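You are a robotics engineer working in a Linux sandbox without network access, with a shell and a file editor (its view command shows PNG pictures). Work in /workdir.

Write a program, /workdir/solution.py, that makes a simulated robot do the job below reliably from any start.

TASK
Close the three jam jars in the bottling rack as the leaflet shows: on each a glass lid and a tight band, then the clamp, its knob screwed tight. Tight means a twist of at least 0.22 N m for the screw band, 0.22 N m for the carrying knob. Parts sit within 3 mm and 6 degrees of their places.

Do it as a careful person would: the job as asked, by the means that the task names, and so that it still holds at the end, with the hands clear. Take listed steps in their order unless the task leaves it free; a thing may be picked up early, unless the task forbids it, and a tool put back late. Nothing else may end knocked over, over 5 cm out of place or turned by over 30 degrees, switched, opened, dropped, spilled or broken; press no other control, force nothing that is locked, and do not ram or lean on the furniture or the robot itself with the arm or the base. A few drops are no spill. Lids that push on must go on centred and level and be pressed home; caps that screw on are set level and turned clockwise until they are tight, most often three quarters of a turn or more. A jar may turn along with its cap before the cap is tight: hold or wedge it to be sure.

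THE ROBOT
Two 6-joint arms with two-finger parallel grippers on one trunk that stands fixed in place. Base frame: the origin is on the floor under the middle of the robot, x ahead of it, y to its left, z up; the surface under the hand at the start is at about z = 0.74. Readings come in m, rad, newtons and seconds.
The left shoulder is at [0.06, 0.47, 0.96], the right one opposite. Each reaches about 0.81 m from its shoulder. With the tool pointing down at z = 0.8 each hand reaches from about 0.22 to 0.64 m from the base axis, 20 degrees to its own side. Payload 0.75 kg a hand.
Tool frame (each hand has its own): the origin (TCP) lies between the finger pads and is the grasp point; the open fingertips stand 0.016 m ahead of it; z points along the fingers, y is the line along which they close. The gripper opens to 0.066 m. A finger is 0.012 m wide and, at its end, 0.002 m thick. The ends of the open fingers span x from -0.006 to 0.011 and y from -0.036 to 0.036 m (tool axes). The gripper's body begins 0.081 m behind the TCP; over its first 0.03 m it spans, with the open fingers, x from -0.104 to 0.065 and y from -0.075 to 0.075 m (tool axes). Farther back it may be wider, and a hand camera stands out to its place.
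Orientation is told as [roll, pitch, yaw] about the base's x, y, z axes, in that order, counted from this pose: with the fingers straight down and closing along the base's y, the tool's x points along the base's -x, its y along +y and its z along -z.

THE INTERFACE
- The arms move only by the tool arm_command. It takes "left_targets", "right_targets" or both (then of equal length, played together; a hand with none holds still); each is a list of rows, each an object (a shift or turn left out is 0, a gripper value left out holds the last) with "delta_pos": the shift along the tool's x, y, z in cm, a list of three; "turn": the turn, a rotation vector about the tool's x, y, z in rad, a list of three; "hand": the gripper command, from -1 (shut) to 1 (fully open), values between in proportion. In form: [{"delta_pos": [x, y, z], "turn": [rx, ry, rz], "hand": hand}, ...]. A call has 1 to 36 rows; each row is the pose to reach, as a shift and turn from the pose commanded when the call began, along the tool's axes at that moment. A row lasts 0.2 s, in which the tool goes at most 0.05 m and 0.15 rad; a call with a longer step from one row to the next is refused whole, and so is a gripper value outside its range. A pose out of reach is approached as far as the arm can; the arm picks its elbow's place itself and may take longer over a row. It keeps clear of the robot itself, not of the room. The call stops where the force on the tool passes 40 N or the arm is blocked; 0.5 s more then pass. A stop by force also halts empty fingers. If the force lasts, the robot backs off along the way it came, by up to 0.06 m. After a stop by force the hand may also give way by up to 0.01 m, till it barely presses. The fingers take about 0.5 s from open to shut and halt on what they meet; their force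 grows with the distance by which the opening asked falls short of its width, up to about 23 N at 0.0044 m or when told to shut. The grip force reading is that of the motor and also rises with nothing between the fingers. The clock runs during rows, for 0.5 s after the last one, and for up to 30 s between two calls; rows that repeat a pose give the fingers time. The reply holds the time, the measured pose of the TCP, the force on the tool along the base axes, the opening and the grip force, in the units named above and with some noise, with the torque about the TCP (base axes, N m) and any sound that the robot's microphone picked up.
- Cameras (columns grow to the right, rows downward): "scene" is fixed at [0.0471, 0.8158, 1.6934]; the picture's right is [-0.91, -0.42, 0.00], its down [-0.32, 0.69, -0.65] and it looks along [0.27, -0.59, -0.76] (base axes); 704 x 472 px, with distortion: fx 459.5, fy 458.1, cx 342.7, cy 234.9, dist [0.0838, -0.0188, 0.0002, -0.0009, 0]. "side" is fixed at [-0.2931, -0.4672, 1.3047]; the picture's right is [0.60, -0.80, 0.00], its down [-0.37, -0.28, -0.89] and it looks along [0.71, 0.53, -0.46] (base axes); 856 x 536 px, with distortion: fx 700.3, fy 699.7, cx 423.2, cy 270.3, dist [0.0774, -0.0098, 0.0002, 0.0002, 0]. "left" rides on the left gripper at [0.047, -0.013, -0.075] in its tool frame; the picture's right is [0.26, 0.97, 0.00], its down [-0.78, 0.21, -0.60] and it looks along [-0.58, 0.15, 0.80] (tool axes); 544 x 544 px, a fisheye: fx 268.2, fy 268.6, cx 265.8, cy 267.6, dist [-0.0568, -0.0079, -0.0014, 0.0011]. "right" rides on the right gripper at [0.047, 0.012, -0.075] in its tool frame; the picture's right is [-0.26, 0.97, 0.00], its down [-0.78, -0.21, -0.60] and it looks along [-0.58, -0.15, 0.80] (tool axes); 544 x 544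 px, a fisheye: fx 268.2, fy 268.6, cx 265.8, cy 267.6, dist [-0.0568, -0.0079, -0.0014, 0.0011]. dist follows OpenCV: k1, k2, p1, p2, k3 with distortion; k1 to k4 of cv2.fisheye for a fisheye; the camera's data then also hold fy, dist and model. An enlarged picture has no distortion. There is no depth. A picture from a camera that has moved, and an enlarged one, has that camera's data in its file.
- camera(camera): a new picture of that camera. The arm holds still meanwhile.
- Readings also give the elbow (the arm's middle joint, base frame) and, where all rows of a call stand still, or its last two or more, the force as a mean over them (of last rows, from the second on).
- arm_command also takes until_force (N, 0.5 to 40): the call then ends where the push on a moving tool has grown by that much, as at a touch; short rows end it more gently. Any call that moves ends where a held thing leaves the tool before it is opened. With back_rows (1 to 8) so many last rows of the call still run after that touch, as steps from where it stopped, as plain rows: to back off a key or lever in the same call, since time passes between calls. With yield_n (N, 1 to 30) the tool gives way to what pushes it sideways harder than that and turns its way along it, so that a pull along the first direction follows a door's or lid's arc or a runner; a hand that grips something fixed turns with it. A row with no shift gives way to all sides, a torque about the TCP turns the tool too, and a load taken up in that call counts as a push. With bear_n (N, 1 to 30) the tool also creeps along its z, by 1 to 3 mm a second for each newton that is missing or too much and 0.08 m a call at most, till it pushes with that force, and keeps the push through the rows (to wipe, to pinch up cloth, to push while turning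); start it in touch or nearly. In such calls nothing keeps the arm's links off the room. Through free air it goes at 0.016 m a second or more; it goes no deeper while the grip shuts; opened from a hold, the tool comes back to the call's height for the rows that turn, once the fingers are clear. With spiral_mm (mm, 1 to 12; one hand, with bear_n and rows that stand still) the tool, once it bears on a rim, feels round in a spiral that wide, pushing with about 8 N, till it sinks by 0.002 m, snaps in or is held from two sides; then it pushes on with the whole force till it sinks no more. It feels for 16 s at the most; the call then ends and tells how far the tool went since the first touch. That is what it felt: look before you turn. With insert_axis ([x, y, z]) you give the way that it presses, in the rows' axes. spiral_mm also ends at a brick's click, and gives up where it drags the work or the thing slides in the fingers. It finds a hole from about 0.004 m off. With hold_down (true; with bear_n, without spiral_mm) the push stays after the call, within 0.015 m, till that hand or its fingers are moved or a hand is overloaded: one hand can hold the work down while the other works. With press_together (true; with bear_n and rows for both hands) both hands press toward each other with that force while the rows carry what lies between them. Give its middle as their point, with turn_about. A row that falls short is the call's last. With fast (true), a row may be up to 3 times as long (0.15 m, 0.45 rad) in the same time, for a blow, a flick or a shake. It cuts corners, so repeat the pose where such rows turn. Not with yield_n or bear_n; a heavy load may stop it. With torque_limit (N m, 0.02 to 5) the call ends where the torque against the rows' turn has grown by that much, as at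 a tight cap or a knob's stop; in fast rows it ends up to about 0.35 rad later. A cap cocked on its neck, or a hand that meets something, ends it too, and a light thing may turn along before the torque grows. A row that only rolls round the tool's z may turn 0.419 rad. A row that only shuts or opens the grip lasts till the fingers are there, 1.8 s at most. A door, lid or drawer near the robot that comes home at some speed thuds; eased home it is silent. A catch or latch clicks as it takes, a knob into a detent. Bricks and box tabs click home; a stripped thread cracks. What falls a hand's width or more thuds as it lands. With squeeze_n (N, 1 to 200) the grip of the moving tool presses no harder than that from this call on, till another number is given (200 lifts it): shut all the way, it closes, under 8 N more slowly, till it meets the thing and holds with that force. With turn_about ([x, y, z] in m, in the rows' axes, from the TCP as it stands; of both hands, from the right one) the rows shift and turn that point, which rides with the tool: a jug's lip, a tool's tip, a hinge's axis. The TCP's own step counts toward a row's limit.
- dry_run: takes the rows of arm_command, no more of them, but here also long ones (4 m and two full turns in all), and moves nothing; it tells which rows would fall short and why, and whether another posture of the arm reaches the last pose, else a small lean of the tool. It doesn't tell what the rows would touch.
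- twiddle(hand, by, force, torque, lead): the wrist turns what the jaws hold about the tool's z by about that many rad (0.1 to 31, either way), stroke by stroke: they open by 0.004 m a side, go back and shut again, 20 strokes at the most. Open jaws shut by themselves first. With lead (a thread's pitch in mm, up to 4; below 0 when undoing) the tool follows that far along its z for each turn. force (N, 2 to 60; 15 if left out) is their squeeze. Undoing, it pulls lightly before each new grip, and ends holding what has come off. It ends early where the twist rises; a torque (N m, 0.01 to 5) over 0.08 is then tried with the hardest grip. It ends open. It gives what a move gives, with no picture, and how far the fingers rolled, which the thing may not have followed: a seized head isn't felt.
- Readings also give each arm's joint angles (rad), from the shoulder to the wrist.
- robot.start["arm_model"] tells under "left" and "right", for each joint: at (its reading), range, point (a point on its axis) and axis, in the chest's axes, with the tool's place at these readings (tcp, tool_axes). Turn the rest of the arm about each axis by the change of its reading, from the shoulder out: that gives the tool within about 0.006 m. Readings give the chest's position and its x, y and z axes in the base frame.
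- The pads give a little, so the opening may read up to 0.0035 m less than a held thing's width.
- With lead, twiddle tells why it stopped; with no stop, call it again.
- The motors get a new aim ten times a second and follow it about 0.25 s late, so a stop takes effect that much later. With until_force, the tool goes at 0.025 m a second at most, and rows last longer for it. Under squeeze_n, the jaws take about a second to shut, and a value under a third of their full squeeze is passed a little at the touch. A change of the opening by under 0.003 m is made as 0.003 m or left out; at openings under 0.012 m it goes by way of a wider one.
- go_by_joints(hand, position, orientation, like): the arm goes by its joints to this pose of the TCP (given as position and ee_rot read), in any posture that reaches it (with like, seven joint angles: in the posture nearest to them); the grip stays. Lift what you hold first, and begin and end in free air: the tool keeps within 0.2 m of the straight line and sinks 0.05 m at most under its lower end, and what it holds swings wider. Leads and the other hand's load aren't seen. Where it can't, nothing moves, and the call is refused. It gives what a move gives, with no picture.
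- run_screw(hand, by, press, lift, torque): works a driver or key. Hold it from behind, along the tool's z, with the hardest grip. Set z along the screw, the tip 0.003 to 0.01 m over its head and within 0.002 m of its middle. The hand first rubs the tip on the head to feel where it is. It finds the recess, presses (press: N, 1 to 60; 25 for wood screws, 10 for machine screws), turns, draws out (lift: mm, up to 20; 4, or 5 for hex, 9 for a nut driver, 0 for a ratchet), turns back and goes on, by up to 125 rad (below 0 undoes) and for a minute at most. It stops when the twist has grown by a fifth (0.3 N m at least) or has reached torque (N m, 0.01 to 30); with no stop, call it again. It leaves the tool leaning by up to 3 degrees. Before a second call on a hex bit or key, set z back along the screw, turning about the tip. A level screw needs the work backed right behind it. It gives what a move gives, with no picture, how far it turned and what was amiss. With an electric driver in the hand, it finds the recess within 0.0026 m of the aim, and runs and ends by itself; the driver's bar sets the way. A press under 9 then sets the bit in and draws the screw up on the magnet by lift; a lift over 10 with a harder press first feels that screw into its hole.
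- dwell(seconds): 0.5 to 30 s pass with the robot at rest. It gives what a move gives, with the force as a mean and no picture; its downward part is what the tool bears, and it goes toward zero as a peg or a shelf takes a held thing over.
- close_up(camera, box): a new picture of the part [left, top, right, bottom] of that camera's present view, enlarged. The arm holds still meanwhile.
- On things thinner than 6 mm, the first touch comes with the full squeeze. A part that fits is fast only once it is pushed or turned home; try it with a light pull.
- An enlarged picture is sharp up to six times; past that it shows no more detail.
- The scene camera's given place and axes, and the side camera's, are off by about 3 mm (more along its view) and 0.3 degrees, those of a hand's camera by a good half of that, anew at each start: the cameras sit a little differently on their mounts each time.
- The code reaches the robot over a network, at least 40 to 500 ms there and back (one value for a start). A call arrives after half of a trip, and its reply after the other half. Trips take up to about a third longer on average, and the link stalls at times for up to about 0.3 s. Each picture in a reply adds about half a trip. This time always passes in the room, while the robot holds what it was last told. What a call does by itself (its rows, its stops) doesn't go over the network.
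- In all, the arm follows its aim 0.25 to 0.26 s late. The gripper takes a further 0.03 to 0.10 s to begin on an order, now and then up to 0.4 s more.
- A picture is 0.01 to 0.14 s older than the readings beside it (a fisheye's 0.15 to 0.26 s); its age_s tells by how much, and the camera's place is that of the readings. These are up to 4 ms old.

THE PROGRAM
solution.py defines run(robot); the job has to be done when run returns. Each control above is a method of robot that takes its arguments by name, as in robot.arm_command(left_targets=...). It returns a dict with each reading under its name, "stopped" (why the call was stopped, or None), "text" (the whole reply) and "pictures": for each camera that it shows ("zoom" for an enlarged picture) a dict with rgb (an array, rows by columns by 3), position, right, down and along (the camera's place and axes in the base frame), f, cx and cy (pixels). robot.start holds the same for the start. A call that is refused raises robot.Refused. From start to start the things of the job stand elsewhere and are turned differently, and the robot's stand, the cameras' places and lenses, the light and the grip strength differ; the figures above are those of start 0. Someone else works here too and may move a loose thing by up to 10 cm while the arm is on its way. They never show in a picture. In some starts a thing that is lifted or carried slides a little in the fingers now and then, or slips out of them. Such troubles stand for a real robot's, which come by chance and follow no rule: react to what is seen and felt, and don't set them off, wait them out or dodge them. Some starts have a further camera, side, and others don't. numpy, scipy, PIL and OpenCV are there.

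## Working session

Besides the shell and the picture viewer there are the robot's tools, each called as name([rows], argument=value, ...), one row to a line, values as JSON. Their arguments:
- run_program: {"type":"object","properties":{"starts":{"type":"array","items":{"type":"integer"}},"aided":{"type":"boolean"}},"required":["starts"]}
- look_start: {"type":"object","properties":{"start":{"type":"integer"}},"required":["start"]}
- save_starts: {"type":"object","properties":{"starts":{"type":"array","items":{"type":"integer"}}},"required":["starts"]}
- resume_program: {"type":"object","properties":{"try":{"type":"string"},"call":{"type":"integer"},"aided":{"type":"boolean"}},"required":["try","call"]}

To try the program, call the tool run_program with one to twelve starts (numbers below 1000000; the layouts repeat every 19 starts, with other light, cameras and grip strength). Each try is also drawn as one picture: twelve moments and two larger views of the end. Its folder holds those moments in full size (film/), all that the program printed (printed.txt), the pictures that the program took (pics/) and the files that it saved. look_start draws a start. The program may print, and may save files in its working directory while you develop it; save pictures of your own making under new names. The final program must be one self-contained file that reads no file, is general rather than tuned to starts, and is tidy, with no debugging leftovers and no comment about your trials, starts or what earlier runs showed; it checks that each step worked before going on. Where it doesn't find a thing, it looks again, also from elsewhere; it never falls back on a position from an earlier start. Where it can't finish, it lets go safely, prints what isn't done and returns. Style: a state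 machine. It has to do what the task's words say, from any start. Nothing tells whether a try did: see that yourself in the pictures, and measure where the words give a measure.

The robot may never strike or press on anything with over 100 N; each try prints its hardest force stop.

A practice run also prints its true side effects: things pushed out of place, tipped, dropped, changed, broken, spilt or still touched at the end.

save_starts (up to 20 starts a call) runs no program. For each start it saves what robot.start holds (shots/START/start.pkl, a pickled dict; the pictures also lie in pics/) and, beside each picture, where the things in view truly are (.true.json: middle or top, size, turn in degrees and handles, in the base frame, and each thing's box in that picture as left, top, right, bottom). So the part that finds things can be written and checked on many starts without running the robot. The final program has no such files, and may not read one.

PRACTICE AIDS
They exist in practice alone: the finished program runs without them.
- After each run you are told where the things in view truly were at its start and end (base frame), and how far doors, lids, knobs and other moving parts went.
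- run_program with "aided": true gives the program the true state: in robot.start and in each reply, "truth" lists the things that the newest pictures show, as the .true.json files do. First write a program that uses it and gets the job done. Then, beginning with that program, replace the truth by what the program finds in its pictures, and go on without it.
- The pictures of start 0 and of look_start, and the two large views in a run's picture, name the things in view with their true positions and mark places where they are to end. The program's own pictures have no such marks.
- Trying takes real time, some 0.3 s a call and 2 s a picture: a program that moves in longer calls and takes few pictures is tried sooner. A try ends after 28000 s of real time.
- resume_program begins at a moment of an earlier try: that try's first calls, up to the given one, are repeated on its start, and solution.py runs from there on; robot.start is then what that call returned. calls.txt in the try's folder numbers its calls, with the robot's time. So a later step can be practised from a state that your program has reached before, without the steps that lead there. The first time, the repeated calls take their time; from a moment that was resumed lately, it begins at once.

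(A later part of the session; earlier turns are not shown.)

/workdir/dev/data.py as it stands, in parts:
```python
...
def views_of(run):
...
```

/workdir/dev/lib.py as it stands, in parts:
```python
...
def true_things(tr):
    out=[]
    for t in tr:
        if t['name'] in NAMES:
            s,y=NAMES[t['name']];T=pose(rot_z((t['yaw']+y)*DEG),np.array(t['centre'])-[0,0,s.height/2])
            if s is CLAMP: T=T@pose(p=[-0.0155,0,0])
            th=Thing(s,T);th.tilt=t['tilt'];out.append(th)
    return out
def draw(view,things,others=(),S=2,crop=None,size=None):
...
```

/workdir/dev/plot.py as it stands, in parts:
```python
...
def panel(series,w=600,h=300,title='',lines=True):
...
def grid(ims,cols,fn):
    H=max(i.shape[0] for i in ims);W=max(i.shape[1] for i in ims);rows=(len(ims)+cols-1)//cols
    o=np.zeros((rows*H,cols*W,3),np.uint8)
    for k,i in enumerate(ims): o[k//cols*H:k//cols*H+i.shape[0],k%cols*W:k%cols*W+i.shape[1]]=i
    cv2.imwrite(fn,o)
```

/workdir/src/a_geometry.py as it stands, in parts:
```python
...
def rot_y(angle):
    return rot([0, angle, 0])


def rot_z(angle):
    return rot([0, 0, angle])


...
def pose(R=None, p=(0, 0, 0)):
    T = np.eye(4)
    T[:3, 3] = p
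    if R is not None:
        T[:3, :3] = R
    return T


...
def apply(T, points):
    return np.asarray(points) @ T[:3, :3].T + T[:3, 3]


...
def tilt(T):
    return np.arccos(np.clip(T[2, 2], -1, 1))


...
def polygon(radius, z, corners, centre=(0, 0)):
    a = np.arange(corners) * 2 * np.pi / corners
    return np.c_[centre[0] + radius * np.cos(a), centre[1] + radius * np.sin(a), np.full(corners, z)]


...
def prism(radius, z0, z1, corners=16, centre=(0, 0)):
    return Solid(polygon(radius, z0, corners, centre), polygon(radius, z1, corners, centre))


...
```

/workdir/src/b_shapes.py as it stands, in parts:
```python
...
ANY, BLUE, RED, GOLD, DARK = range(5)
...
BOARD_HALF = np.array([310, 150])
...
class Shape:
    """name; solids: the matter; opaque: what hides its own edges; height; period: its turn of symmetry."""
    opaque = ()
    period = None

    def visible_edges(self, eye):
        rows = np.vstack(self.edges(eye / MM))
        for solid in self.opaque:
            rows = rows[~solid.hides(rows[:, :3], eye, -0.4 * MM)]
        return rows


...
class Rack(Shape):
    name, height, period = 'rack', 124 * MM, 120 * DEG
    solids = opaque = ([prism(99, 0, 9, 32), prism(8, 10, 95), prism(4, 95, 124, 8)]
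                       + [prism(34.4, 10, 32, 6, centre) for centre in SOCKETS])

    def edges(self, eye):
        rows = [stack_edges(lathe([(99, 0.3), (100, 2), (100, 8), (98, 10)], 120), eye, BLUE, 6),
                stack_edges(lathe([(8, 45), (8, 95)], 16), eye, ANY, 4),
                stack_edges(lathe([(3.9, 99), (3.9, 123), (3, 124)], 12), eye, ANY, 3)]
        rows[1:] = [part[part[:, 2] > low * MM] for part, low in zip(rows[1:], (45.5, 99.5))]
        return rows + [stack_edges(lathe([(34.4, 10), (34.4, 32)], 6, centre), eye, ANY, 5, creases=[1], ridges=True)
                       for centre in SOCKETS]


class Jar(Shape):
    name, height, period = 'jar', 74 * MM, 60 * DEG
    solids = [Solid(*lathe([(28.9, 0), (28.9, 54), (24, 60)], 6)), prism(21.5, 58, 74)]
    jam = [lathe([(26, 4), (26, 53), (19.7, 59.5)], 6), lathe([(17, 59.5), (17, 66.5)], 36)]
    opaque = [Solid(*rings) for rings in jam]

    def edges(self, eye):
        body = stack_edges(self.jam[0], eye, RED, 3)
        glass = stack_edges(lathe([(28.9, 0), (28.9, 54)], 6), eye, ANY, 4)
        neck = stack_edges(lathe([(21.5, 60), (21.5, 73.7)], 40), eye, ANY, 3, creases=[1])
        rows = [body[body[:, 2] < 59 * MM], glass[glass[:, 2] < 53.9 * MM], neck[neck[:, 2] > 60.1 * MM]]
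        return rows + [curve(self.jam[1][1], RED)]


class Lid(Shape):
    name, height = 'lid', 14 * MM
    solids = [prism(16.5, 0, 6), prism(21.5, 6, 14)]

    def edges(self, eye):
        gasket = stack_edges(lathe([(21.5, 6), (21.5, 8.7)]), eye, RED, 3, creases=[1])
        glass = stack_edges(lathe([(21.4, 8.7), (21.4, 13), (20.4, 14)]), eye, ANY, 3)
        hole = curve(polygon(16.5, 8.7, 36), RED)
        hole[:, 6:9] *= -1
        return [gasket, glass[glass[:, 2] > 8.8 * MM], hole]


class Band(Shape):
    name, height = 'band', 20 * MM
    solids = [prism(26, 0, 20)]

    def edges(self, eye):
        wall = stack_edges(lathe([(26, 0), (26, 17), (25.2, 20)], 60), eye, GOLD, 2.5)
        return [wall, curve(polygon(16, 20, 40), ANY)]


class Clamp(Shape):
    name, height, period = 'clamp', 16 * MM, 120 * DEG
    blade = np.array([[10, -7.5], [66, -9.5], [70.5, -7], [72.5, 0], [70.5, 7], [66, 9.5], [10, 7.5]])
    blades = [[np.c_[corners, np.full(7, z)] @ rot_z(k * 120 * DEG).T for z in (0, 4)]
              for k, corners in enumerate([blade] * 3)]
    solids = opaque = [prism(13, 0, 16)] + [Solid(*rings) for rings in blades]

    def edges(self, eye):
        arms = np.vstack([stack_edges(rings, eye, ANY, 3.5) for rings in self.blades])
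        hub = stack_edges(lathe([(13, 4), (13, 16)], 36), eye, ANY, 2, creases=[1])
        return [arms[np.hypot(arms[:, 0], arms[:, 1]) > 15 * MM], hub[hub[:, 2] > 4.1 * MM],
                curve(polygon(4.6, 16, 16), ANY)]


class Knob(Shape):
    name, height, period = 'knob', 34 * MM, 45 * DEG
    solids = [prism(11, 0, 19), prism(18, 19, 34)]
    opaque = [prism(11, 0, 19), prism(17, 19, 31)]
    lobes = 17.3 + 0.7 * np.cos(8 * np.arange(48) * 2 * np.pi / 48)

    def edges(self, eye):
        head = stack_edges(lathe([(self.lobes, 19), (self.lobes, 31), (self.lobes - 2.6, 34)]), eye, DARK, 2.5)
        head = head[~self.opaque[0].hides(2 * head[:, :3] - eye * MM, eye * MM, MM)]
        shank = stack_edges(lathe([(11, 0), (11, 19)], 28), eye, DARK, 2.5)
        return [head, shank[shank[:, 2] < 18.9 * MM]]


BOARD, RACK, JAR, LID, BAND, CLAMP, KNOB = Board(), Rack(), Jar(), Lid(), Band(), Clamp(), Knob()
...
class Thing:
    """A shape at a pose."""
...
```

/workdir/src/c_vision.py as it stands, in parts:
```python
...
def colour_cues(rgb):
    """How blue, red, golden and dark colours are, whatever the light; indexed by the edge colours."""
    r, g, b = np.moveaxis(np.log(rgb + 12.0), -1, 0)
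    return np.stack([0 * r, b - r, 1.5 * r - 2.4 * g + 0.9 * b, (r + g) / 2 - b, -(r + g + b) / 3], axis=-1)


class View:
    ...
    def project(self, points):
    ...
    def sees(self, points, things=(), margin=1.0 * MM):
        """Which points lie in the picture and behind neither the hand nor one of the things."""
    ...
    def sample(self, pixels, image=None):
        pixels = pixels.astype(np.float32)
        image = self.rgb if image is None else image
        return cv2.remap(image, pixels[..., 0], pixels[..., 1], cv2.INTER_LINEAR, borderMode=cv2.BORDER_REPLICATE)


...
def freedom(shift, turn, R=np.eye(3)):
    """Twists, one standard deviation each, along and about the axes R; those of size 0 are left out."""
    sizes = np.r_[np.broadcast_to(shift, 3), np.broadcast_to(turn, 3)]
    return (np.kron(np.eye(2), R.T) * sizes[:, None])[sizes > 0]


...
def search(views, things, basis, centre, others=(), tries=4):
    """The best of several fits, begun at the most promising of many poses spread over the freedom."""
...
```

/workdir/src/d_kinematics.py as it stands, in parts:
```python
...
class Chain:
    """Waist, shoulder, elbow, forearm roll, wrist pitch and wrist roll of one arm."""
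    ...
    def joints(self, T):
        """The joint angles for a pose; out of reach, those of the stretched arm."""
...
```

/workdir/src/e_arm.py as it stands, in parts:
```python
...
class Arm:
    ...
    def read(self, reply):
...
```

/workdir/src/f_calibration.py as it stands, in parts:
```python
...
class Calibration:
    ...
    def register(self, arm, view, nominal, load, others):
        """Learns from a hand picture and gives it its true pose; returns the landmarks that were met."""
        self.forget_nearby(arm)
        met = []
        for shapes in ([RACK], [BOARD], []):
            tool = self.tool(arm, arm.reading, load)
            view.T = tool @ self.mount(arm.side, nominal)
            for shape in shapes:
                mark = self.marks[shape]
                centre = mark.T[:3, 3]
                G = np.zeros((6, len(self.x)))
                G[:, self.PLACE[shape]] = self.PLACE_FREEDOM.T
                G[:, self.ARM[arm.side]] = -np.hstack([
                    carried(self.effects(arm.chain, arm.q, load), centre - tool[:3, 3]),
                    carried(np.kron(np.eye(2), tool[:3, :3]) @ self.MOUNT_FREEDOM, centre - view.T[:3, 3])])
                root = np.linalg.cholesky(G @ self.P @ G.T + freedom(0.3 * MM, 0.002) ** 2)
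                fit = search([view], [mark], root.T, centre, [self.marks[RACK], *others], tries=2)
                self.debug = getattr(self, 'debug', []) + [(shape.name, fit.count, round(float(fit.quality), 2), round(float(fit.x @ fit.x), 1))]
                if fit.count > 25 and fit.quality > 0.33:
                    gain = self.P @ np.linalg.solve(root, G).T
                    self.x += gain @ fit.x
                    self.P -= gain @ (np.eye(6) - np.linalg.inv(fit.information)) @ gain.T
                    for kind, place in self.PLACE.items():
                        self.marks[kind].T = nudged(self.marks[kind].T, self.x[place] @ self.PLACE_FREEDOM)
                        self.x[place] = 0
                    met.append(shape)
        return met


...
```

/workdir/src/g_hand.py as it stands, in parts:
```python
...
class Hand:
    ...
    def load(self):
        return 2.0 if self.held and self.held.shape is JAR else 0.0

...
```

View /workdir/tmp/a.png

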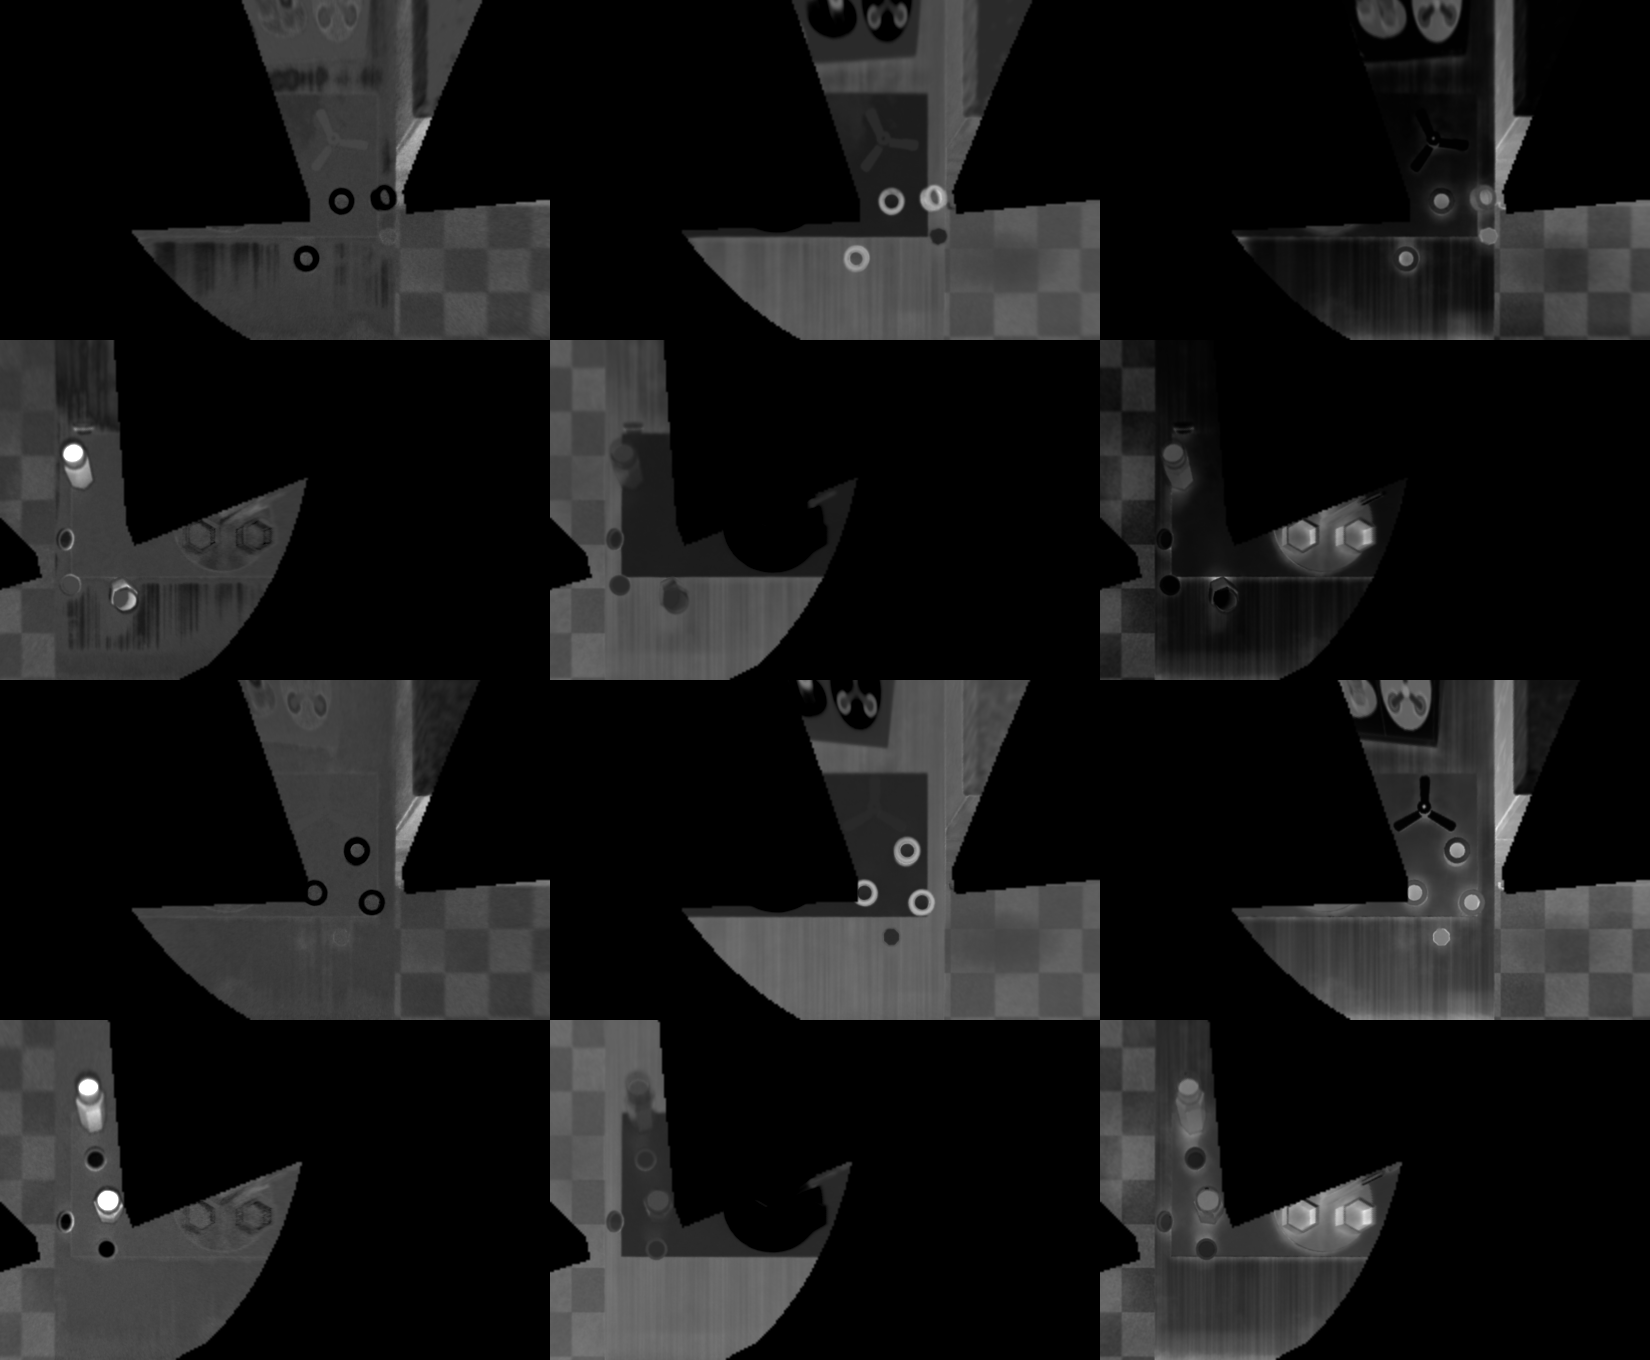

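```bash
cd /workdir; python3 - <<'E'
import re
s=open('src/b_shapes.py').read()
s=s.replace('''    """name; solids: the matter; opaque: what hides its own edges; height; period: its turn of symmetry."""
    opaque = ()
    period = None
''','''    """solids: the matter; opaque: what hides its own edges; period: its turn of symmetry.

    contrasts: how it stands out from above at the height level, as (colour, a ring that has more of it,
    a ring that has less, the usual difference); topples: whether it may lie on its side.
    """
    opaque = ()
    period = None
    topples = False
''')
s=s.replace('''120 * DEG
    solids = opaque = ([prism(99''','''120 * DEG
    level, contrasts = 10 * MM, [(BLUE, (0, 95), (105, 125), 2.0)]
    solids = opaque = ([prism(99''')
s=s.replace("""'jar', 74 * MM, 60 * DEG
""","""'jar', 74 * MM, 60 * DEG
    level, contrasts, topples = 34 * MM, [(RED, (0, 22), (45, 55), 0.45)], True
""")
s=s.replace("""'lid', 14 * MM
""","""'lid', 14 * MM
    level, contrasts = 9 * MM, [(RED, (17, 22), (0, 12), 0.35), (RED, (25, 31), (0, 12), 0.25)]
""")
s=s.replace("""'band', 20 * MM
""","""'band', 20 * MM
    level, contrasts = 18 * MM, [(GOLD, (17, 25), (33, 39), 0.6), (DARK, (0, 12), (33, 39), 0.4)]
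""")
s=s.replace("""'clamp', 16 * MM, 120 * DEG
""","""'clamp', 16 * MM, 120 * DEG
    level, contrasts = 16 * MM, [(DARK, (0, 4), (7, 11), 0.7)]
""")
s=s.replace("""'knob', 34 * MM, 45 * DEG
""","""'knob', 34 * MM, 45 * DEG
    level, contrasts, topples = 26 * MM, [(DARK, (0, 15), (26, 32), 0.8)], True
""")
open('src/b_shapes.py','w').write(s)
s=open('src/f_calibration.py').read()
s=s.replace("[self.marks[RACK], *others], tries=2)","[thing for thing in (self.marks[RACK], *others) if thing is not mark], tries=2)")
open('src/f_calibration.py','w').write(s)
E
cat > src/h_finding.py <<'E'


# ---------------------------------------------------------------- finding things on the table

CELL = 2 * MM
TABLE_GRID = np.stack(np.meshgrid(np.arange(0.16, 0.86, CELL), np.arange(-0.56, 0.56, CELL), [TABLE_Z],
                                  indexing='ij'), axis=-1)[:, :, 0]


def beyond(board, points):
    """How far points lie outside the board, along its length and along its width."""
    return np.abs(apply(inv(board.T), points)[..., :2]) - BOARD_HALF * MM


def ring_mean(image, radii):
    steps = np.arange(-radii[1] // 2, radii[1] // 2 + 1) * CELL / MM
    distance = np.hypot(*np.meshgrid(steps, steps))
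    kernel = ((distance >= radii[0]) & (distance <= radii[1])).astype(np.float32)
    return cv2.filter2D(image.astype(np.float32), -1, kernel / kernel.sum())


def likely_spots(shape, views, board, known, count):
    """Places where the views show the shape's colours, best first, as (point, strength)."""
    points = TABLE_GRID + UP * shape.level
    if board:
        points[..., 2] += BOARD.height * np.clip(1.3 - beyond(board, points).max(axis=-1) / 0.02, 0, 1)
    total, weight = np.zeros(points.shape[:2]), 0.5
    coarse = points[1::3, 1::3]
    for view in views:
        seen = view.sees(coarse.reshape(-1, 3), known).reshape(coarse.shape[:2])
        seen = cv2.resize(seen.astype(np.float32), total.shape[::-1]) > 0.99
        cues = colour_cues(view.sample(view.project(points))) * seen[..., None]
        score, usable = 1.0, seen
        for colour, more, less, usual in shape.contrasts:
            shares = [ring_mean(seen, ring) for ring in (more, less)]
            means = [ring_mean(cues[..., colour], ring) / (share + 1e-3) for ring, share in zip((more, less), shares)]
            score = np.minimum(score, np.tanh((means[0] - means[1]) / usual))
            usable = usable & (shares[0] > 0.8) & (shares[1] > 0.4)
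        rays = view.T[:3, 3] - points
        worth = usable * np.minimum(0.16 * rays[..., 2] / np.linalg.norm(rays, axis=-1) ** 3, 1) ** 2
        total, weight = total + worth * score, weight + worth
    total /= weight
    spots = []
    for _ in range(count):
        best = np.unravel_index(np.argmax(total), total.shape)
        spots.append((points[best], total[best]))
        total[np.linalg.norm(points - points[best], axis=-1) < 0.03] = -1
    return [(point, strength) for point, strength in spots if strength > 0.1]


def grounded(shape, R, spot, ground):
    """The pose, turned by R, in which a shape touches the ground under a spot."""
    lowest = min((solid.corners @ R[2]).min() for solid in shape.solids)
    return pose(R, [*(spot - R[:, 2] * shape.level)[:2], ground - lowest])


def resting_poses(shape, spot, board):
    """The ways in which a shape may rest at a spot: flat, tilted on the board's edge, or on its side."""
    outside = beyond(board, spot)
    grounds = [TABLE_Z + BOARD.height] * int(outside.max() < 0.008) + [TABLE_Z] * int(outside.max() > 0.005)
    spins = [rot_z(a) for a in np.arange(0, shape.period or 0.1, 30 * DEG)]
    spin = 10 * DEG if shape.period else 0
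    shift = 2 * MM + shape.height / 20
    for ground, S in itertools.product(grounds, spins):
        yield grounded(shape, S, spot, ground), freedom([shift, shift, 0.5 * MM], [0, 0, spin])
    for axis in np.flatnonzero((outside > -0.008) & (outside.max() < 0.025 + shape.level)):
        outward = board.T[:3, axis] * np.sign(board.T[:3, axis] @ (spot - board.T[:3, 3]))
        for angle, S in itertools.product((15, 33, 50), spins):
            R = rot(np.cross(UP, outward) * angle * DEG) @ S
            yield grounded(shape, R, spot, TABLE_Z), freedom([shift, shift, 1.5 * MM], [6 * DEG, 6 * DEG, spin])
    for ground, angle in itertools.product(grounds * shape.topples, np.arange(12) * 30 * DEG):
        R = rot_z(angle) @ rot_y(90 * DEG) @ rot_z(30 * DEG)
        yield grounded(shape, R, spot, ground), freedom([shift, shift, 1.5 * MM], [4 * DEG, 4 * DEG, 10 * DEG])


def identify(shape, spot, views, board, known):
    """The shape in the pose that best explains the views at a spot, and how well it does."""
    around = spot + polygon(0.025, 0, 8)
    clearness = [view.sees(around, known).mean() ** 2 / np.linalg.norm(view.T[:3, 3] - spot) for view in views]
    chosen = [views[i] for i in np.argsort(clearness)[::-1][:3] if clearness[i] > 0.4 * max(clearness)]
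    best, merit = None, 0
    for T, basis in resting_poses(shape, spot, board) if chosen else ():
        thing = Thing(shape, T)
        fit = search(chosen, [thing], basis, thing.middle, known, tries=1)
        if fit.merit - 0.02 * (tilt(T) > 0.1) > merit:
            best, merit = Thing(shape, fit.move @ T), fit.merit - 0.02 * (tilt(T) > 0.1)
    return best, merit
E
cat > t.py <<'E'
from dev.data import *
for n in map(int,sys.argv[1:]):
    s,V,S=views_of(f'010_start{n}');th=true_things(s['truth']);B=[t for t in th if t.shape is BOARD][0];K=[t for t in th if t.shape is RACK][0]
    V=[v for v in V if v.tag=='survey'];known=[K];t0=time.time()
    for sh,k in ((JAR,3),(BAND,3),(CLAMP,1),(KNOB,1),(LID,3)):
        o=[];new=[]
        for p,st in likely_spots(sh,V,B,known,k+2):
            t,m=identify(sh,p,V,B,known)
            tr=min([x for x in th if x.shape is sh],key=lambda x:np.linalg.norm(x.middle-p));d=np.linalg.norm((tr.middle-p)[:2])
            if d<0.02: o.append('%.2f/%.2f d%.0f e%.1f t%d/%d'%(st,m,d*1e3,np.linalg.norm(t.middle-tr.middle)*1e3,tilt(t.T)/DEG,tr.tilt));new.append(t)
            else: o.append('[%.2f/%.2f]'%(st,m))
        known+=new;print(n,sh.name,'MISS'*(len(new)!=k),' | '.join(o))
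    print('time %.0f'%(time.time()-t0))
E
(OMP_NUM_THREADS=1 python3 t.py 100 101 102 104 110 > tmp/1.txt & OMP_NUM_THREADS=1 python3 t.py 95 97 107 111 113 > tmp/2.txt; wait); cat tmp/1.txt tmp/2.txt
```

```text
100 jar  0.81/0.39 d17 e0.9 t0/0 | [0.62/0.27] | 0.52/0.37 d3 e2.4 t51/53 | [0.45/0.19] | 0.45/0.40 d13 e0.7 t0/0
100 band  0.79/0.59 d1 e0.9 t0/0 | 0.69/0.59 d2 e2.4 t23/23 | 0.58/0.63 d4 e0.7 t0/0 | [0.19/0.07] | [0.12/0.08]
100 clamp  0.58/0.46 d0 e1.0 t0/0 | [0.46/0.11] | [0.43/0.19]
100 knob MISS [0.62/0.32] | [0.57/0.43] | [0.50/0.20]
100 lid MISS 0.54/0.44 d1 e1.3 t30/31 | [0.34/0.03] | [0.29/0.05] | [0.21/0.02] | [0.21/0.04]
time 53
101 jar MISS 0.80/0.35 d18 e0.9 t0/0 | 0.76/0.36 d11 e0.7 t0/0 | 0.43/0.37 d12 e0.7 t0/0 | 0.41/0.36 d11 e2.2 t91/90 | [0.36/0.15]
101 band  0.78/0.71 d1 e0.8 t0/0 | 0.59/0.63 d1 e0.8 t0/0 | 0.46/0.58 d4 e0.6 t0/0 | [0.23/0.08] | [0.16/0.10]
101 clamp  0.76/0.56 d2 e1.4 t0/0 | [0.53/0.10] | [0.52/0.12]
101 knob  [0.72/0.32] | [0.63/0.32] | 0.61/0.68 d2 e0.8 t0/0
101 lid  0.70/0.46 d1 e0.6 t0/0 | 0.64/0.34 d1 e0.7 t0/0 | 0.51/0.41 d2 e0.9 t35/37 | [0.19/0.05] | [0.16/0.06]
time 44
102 jar  0.80/0.35 d4 e0.4 t0/0 | 0.54/0.33 d11 e2.0 t89/90 | 0.41/0.32 d2 e0.8 t0/0 | [0.40/0.11] | [0.35/0.06]
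102 band  0.68/0.56 d2 e2.5 t22/21 | 0.67/0.52 d1 e2.9 t23/22 | 0.60/0.51 d1 e4.4 t20/19 | [0.18/0.05] | [0.12/0.09]
102 clamp  0.59/0.48 d0 e0.8 t0/0 | [0.41/0.12] | [0.40/0.11]
102 knob  [0.62/0.43] | 0.52/0.57 d3 e0.8 t0/0 | [0.52/0.40]
102 lid  0.68/0.42 d1 e0.3 t0/0 | 0.67/0.37 d2 e0.2 t0/0 | 0.48/0.27 d2 e0.5 t0/0 | [0.22/0.03] | [0.18/0.05]
time 48
104 jar  0.83/0.40 d8 e1.0 t0/0 | [0.72/0.21] | 0.46/0.37 d13 e0.7 t90/90 | 0.42/0.39 d6 e1.2 t0/0 | [0.40/0.37]
104 band  0.78/0.56 d1 e1.0 t0/0 | 0.78/0.64 d1 e0.7 t0/0 | 0.65/0.63 d1 e0.4 t0/0 | [0.13/0.37] | [0.13/0.05]
104 clamp  0.78/0.52 d2 e1.2 t0/0 | [0.47/0.10] | [0.46/0.12]
104 knob MISS [0.65/0.31] | [0.63/0.30] | [0.53/0.40]
104 lid  0.68/0.44 d2 e1.1 t0/0 | 0.66/0.44 d3 e0.8 t0/0 | 0.66/0.45 d3 e1.0 t32/31 | [0.20/0.02] | [0.18/0.03]
time 45
110 jar MISS 0.77/0.43 d6 e0.7 t0/0 | 0.66/0.39 d12 e1.2 t13/14 | 0.58/0.43 d16 e0.4 t88/90 | 0.38/0.42 d15 e1.4 t88/90 | [0.37/0.16]
110 band  0.80/0.71 d1 e0.6 t0/0 | 0.66/0.57 d4 e0.6 t14/14 | 0.54/0.63 d2 e0.7 t0/0 | [0.16/0.06] | [0.16/0.15]
110 clamp  0.62/0.46 d1 e0.9 t0/0 | [0.51/0.11] | [0.48/0.10]
110 knob MISS [0.68/0.30] | [0.62/0.68] | [0.60/0.42]
110 lid  0.68/0.42 d3 e0.5 t0/0 | 0.62/0.39 d1 e0.7 t0/0 | 0.49/0.29 d5 e1.1 t0/0 | [0.18/0.04] | [0.17/0.07]
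time 46
95 jar MISS 0.81/0.40 d12 e0.7 t0/0 | 0.79/0.38 d13 e1.2 t16/16 | 0.50/0.37 d18 e0.7 t0/0 | [0.46/0.10] | 0.40/0.37 d5 e0.4 t0/0
95 band  0.80/0.61 d2 e1.0 t0/0 | 0.80/0.59 d1 e1.6 t0/0 | 0.56/0.57 d4 e1.0 t0/0 | [0.19/0.16] | [0.19/0.06]
95 clamp  0.65/0.48 d1 e0.8 t0/0 | [0.52/0.11] | [0.52/0.11]
95 knob MISS [0.74/0.41] | [0.72/0.29] | [0.58/0.33]
95 lid  0.67/0.43 d1 e0.5 t0/0 | 0.64/0.31 d1 e1.9 t39/39 | 0.32/0.30 d5 e0.8 t36/38 | [0.21/0.04] | [0.19/0.06]
time 51
97 jar MISS 0.80/0.38 d14 e0.6 t0/0 | 0.75/0.35 d11 e0.7 t0/0 | 0.64/0.32 d10 e1.0 t29/18 | 0.52/0.37 d16 e0.6 t0/0 | [0.41/0.29]
97 band  0.80/0.66 d1 e0.6 t0/0 | 0.56/0.61 d1 e0.7 t0/0 | 0.44/0.59 d4 e0.9 t0/0 | [0.22/0.10] | [0.20/0.08]
97 clamp  0.77/0.52 d2 e1.2 t0/0 | [0.48/0.10] | [0.47/0.13]
97 knob MISS [0.67/0.31] | [0.59/0.34] | [0.53/0.36]
97 lid  0.69/0.45 d1 e1.0 t0/0 | 0.67/0.27 d1 e1.3 t32/32 | 0.66/0.34 d3 e0.9 t0/0 | [0.24/0.05] | [0.21/0.08]
time 48
107 jar MISS 0.81/0.41 d14 e0.4 t0/0 | [0.74/0.27] | 0.59/0.41 d8 e1.8 t0/0 | 0.47/0.39 d17 e0.4 t0/0 | 0.46/0.37 d10 e0.9 t0/0
107 band  0.66/0.58 d4 e1.7 t17/16 | 0.65/0.58 d2 e0.9 t0/0 | 0.64/0.65 d3 e1.0 t0/0 | [0.16/0.03] | [0.16/0.10]
107 clamp  0.74/0.55 d1 e0.4 t0/0 | [0.66/0.07] | [0.50/0.11]
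107 knob  0.61/0.77 d2 e0.4 t0/0 | [0.59/0.60] | [0.58/0.26]
107 lid  0.72/0.53 d1 e0.2 t0/0 | 0.68/0.38 d4 e1.5 t13/11 | 0.61/0.38 d4 e0.5 t0/0 | [0.20/0.06] | [0.19/0.06]
time 56
111 jar MISS 0.81/0.37 d13 e0.5 t0/0 | 0.76/0.38 d11 e0.2 t0/0 | 0.55/0.31 d3 e1.8 t0/0 | 0.54/0.35 d20 e0.2 t0/0 | [0.44/0.21]
111 band  0.81/0.68 d1 e1.1 t0/0 | 0.79/0.61 d1 e1.1 t0/0 | 0.56/0.53 d5 e0.7 t0/0 | [0.14/0.04] | [0.13/0.05]
111 clamp  0.74/0.55 d1 e0.8 t0/0 | [0.54/0.13] | [0.52/0.12]
111 knob MISS [0.67/0.33] | [0.66/0.26] | [0.55/0.34]
111 lid  0.66/0.33 d2 e1.3 t0/0 | 0.65/0.38 d2 e1.4 t29/31 | 0.51/0.42 d2 e1.1 t38/38 | [0.20/0.10] | [0.15/0.06]
time 53
113 jar  0.80/0.36 d10 e1.2 t0/0 | 0.76/0.42 d1 e0.7 t0/0 | [0.54/0.09] | [0.47/0.33] | 0.43/0.38 d11 e0.5 t0/0
113 band  0.80/0.67 d0 e0.7 t0/0 | 0.80/0.63 d0 e0.7 t0/0 | 0.69/0.64 d2 e1.4 t18/18 | [0.28/0.21] | [0.24/0.26]
113 clamp  0.72/0.55 d0 e1.1 t0/0 | [0.52/0.10] | [0.47/0.13]
113 knob  [0.62/0.31] | [0.61/0.32] | 0.59/0.82 d2 e0.3 t0/0
113 lid  0.68/0.42 d2 e0.7 t0/0 | 0.62/0.33 d2 e1.3 t0/0 | 0.32/0.31 d8 e1.3 t37/38 | [0.16/0.07] | [0.15/0.04]
time 50
```

```bash
cd /workdir; cat > t.py <<'E'
from dev.data import *
ims=[]
s,V,S=views_of('010_start100');th=true_things(s['truth']);B=[t for t in th if t.shape is BOARD][0];K=[t for t in th if t.shape is RACK][0]
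V=[v for v in V if v.tag=='survey']
for t in th:
    if t.shape in(JAR,LID) and t.tilt in(13,11,41):
        p=apply(t.T,[0,0,t.shape.level]);f,m=identify(t.shape,p,V,B,[K]);print(t.shape.name,t.tilt,tilt(f.T)/DEG,m,(f.middle-t.middle)*1e3)
        vs=sorted([v for v in V if v.sees(p[None],[])[0]],key=lambda v:np.linalg.norm(v.T[:3,3]-p))[:3]
        for v in (vs*3)[:3]:
            ims+= [draw(v,[Thing(LID,pose(p=[5,5,0]))],crop=(v.project(p),45),size=240),draw(v,[f],crop=(v.project(p),45),size=240)]
grid(ims,6,'tmp/a.png')
for r in ('007_start17','008_start17','008_start36','009_start8','010_start103'):
    s,V,S=views_of(r);print(r,[v.tag for v in V])
E
python3 t.py
```

```text
jar 13 11.883178949350116 0.37379787830183575 [0.981 0.213 2.23 ]
lid 41 42.82240082789682 0.37653923258047856 [-0.615 -0.063 -0.122]
lid 11 0.0 0.29088528372386346 [ 0.5    0.253 -2.951]
007_start17 ['survey', 'survey', 'survey', 'pre band', 'held band', 'over band', 'hover band', 'after band', 'survey', 'survey', 'survey', 'pre jar', 'held jar', 'over jar', 'hover jar', 'after jar', 'pre lid', 'held lid', 'over lid', 'hover lid', 'after lid', 'pre band', 'held band', 'over band', 'hover band', 'after band']
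008_start17 ['survey', 'survey', 'survey', 'pre band', 'held band', 'over band', 'hover band', 'after band', 'survey', 'survey', 'survey', 'pre jar', 'held jar', 'over jar', 'hover jar', 'after jar', 'pre lid', 'held lid', 'over lid', 'hover lid', 'after lid', 'pre band', 'held band', 'over band', 'hover band', 'after band']
008_start36 ['survey', 'survey', 'survey', 'pre band', 'pre band', 'held band', 'over band', 'hover band', 'after band', 'survey', 'survey', 'survey', 'pre jar', 'held jar', 'over jar', 'hover jar', 'after jar', 'pre lid', 'held lid', 'over lid', 'hover lid', 'after lid', 'pre band', 'held band', 'over band', 'hover band', 'after band']
009_start8 ['survey', 'survey', 'survey', 'pre jar', 'held jar', 'over jar', 'hover jar', 'after jar', 'pre lid', 'held lid', 'over lid', 'hover lid', 'after lid', 'survey', 'survey', 'survey', 'pre band', 'held band', 'over band', 'hover band', 'after band']
010_start103 ['survey', 'survey', 'survey', 'survey', 'survey', 'survey', 'pre clamp', 'held clamp', 'over clamp', 'hover clamp', 'after clamp', 'pre knob', 'held knob', 'over knob', 'hover knob', 'after knob']
```

View /workdir/tmp/a.png

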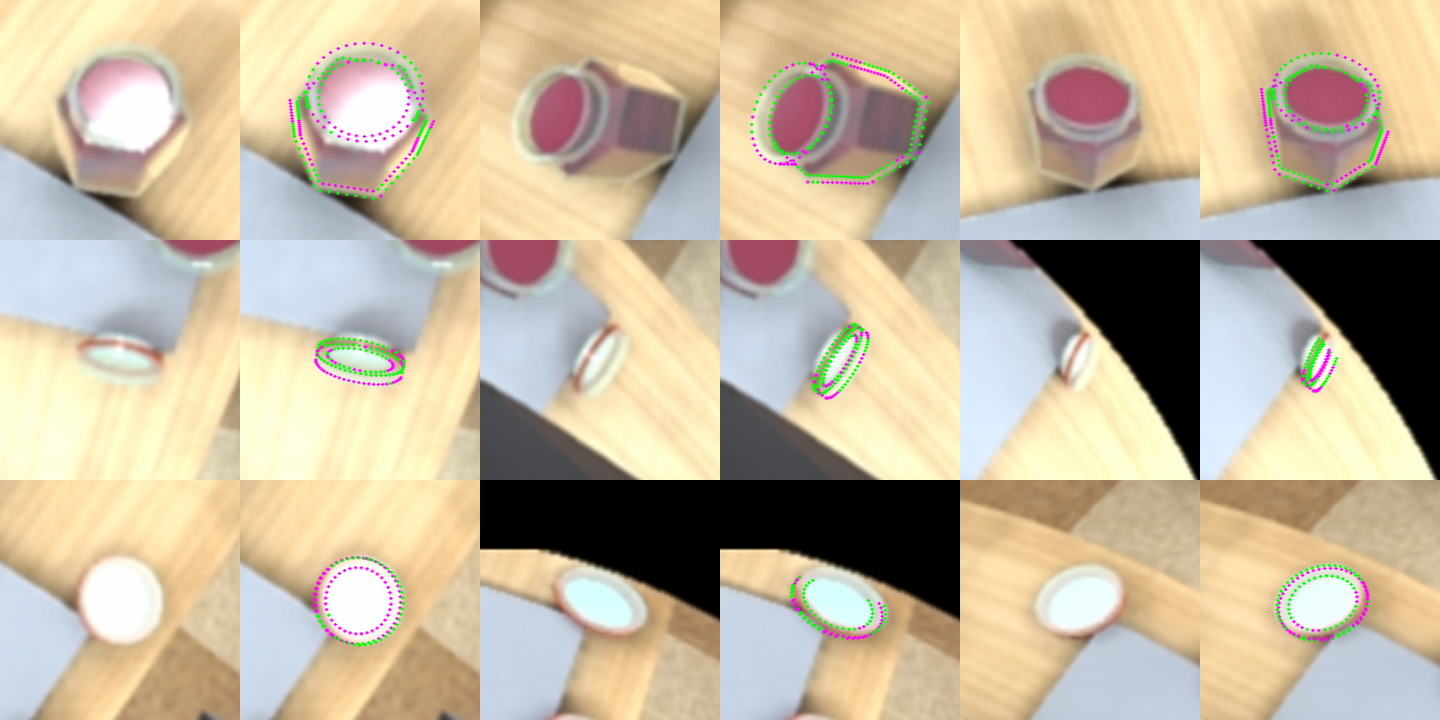

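```bash
cd /workdir; cat > t.py <<'E'
from dev.data import *
ims=[]
for r in ('009_start8','010_start103'):
    L=load(f'runs/{r}/log.pkl');ch=Chain(L[0][2],'right');rows=[];last=None;pq=None
    for n,k,rep in L:
        if rep: last=(n,k,rep)
        if n=='cmd' and k['h']=='right':
            rep=last[2];T=pose(rpy(rep['right_ee_rot']),rep['right_position']);q=ch.joints(T);qc=ch.joints(k['T'])
            rows.append(np.r_[rep['clock'],(q-qc)*1e3,len(last[1]['right_targets']),rep['right_moment'][2],'torque_limit' in last[1],np.linalg.norm(rep['right_contact_force'])])
            if rep['stopped']: print(r,rep['clock'],rep['stopped'],rep['right_moment'],{a:b for a,b in last[1].items() if 'targets' not in a})
    R=np.array(rows)
    for js in ((1,2),(0,3,4,5)): ims.append(panel([(R[:,0],R[:,1+j]) for j in js],800,260,r+str(js),False))
    ims.append(panel([(R[R[:,9]==k,0],R[R[:,9]==k,8]) for k in (0,1)],800,260,'Mz',False));ims.append(panel([(R[:,0],R[:,10])],800,260,'F',False))
grid(ims,2,'tmp/a.png');print(last[2]['text'])
E
python3 t.py
```

```text
010_start103 87.0 stopped in row 5 (right hand): the force on the tool passed its limit at 40 N (the readings are from after the stop); the commanded pose is now the measured one [0.11, -0.29, -0.09] {'torque_limit': 0.3}
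taken
```

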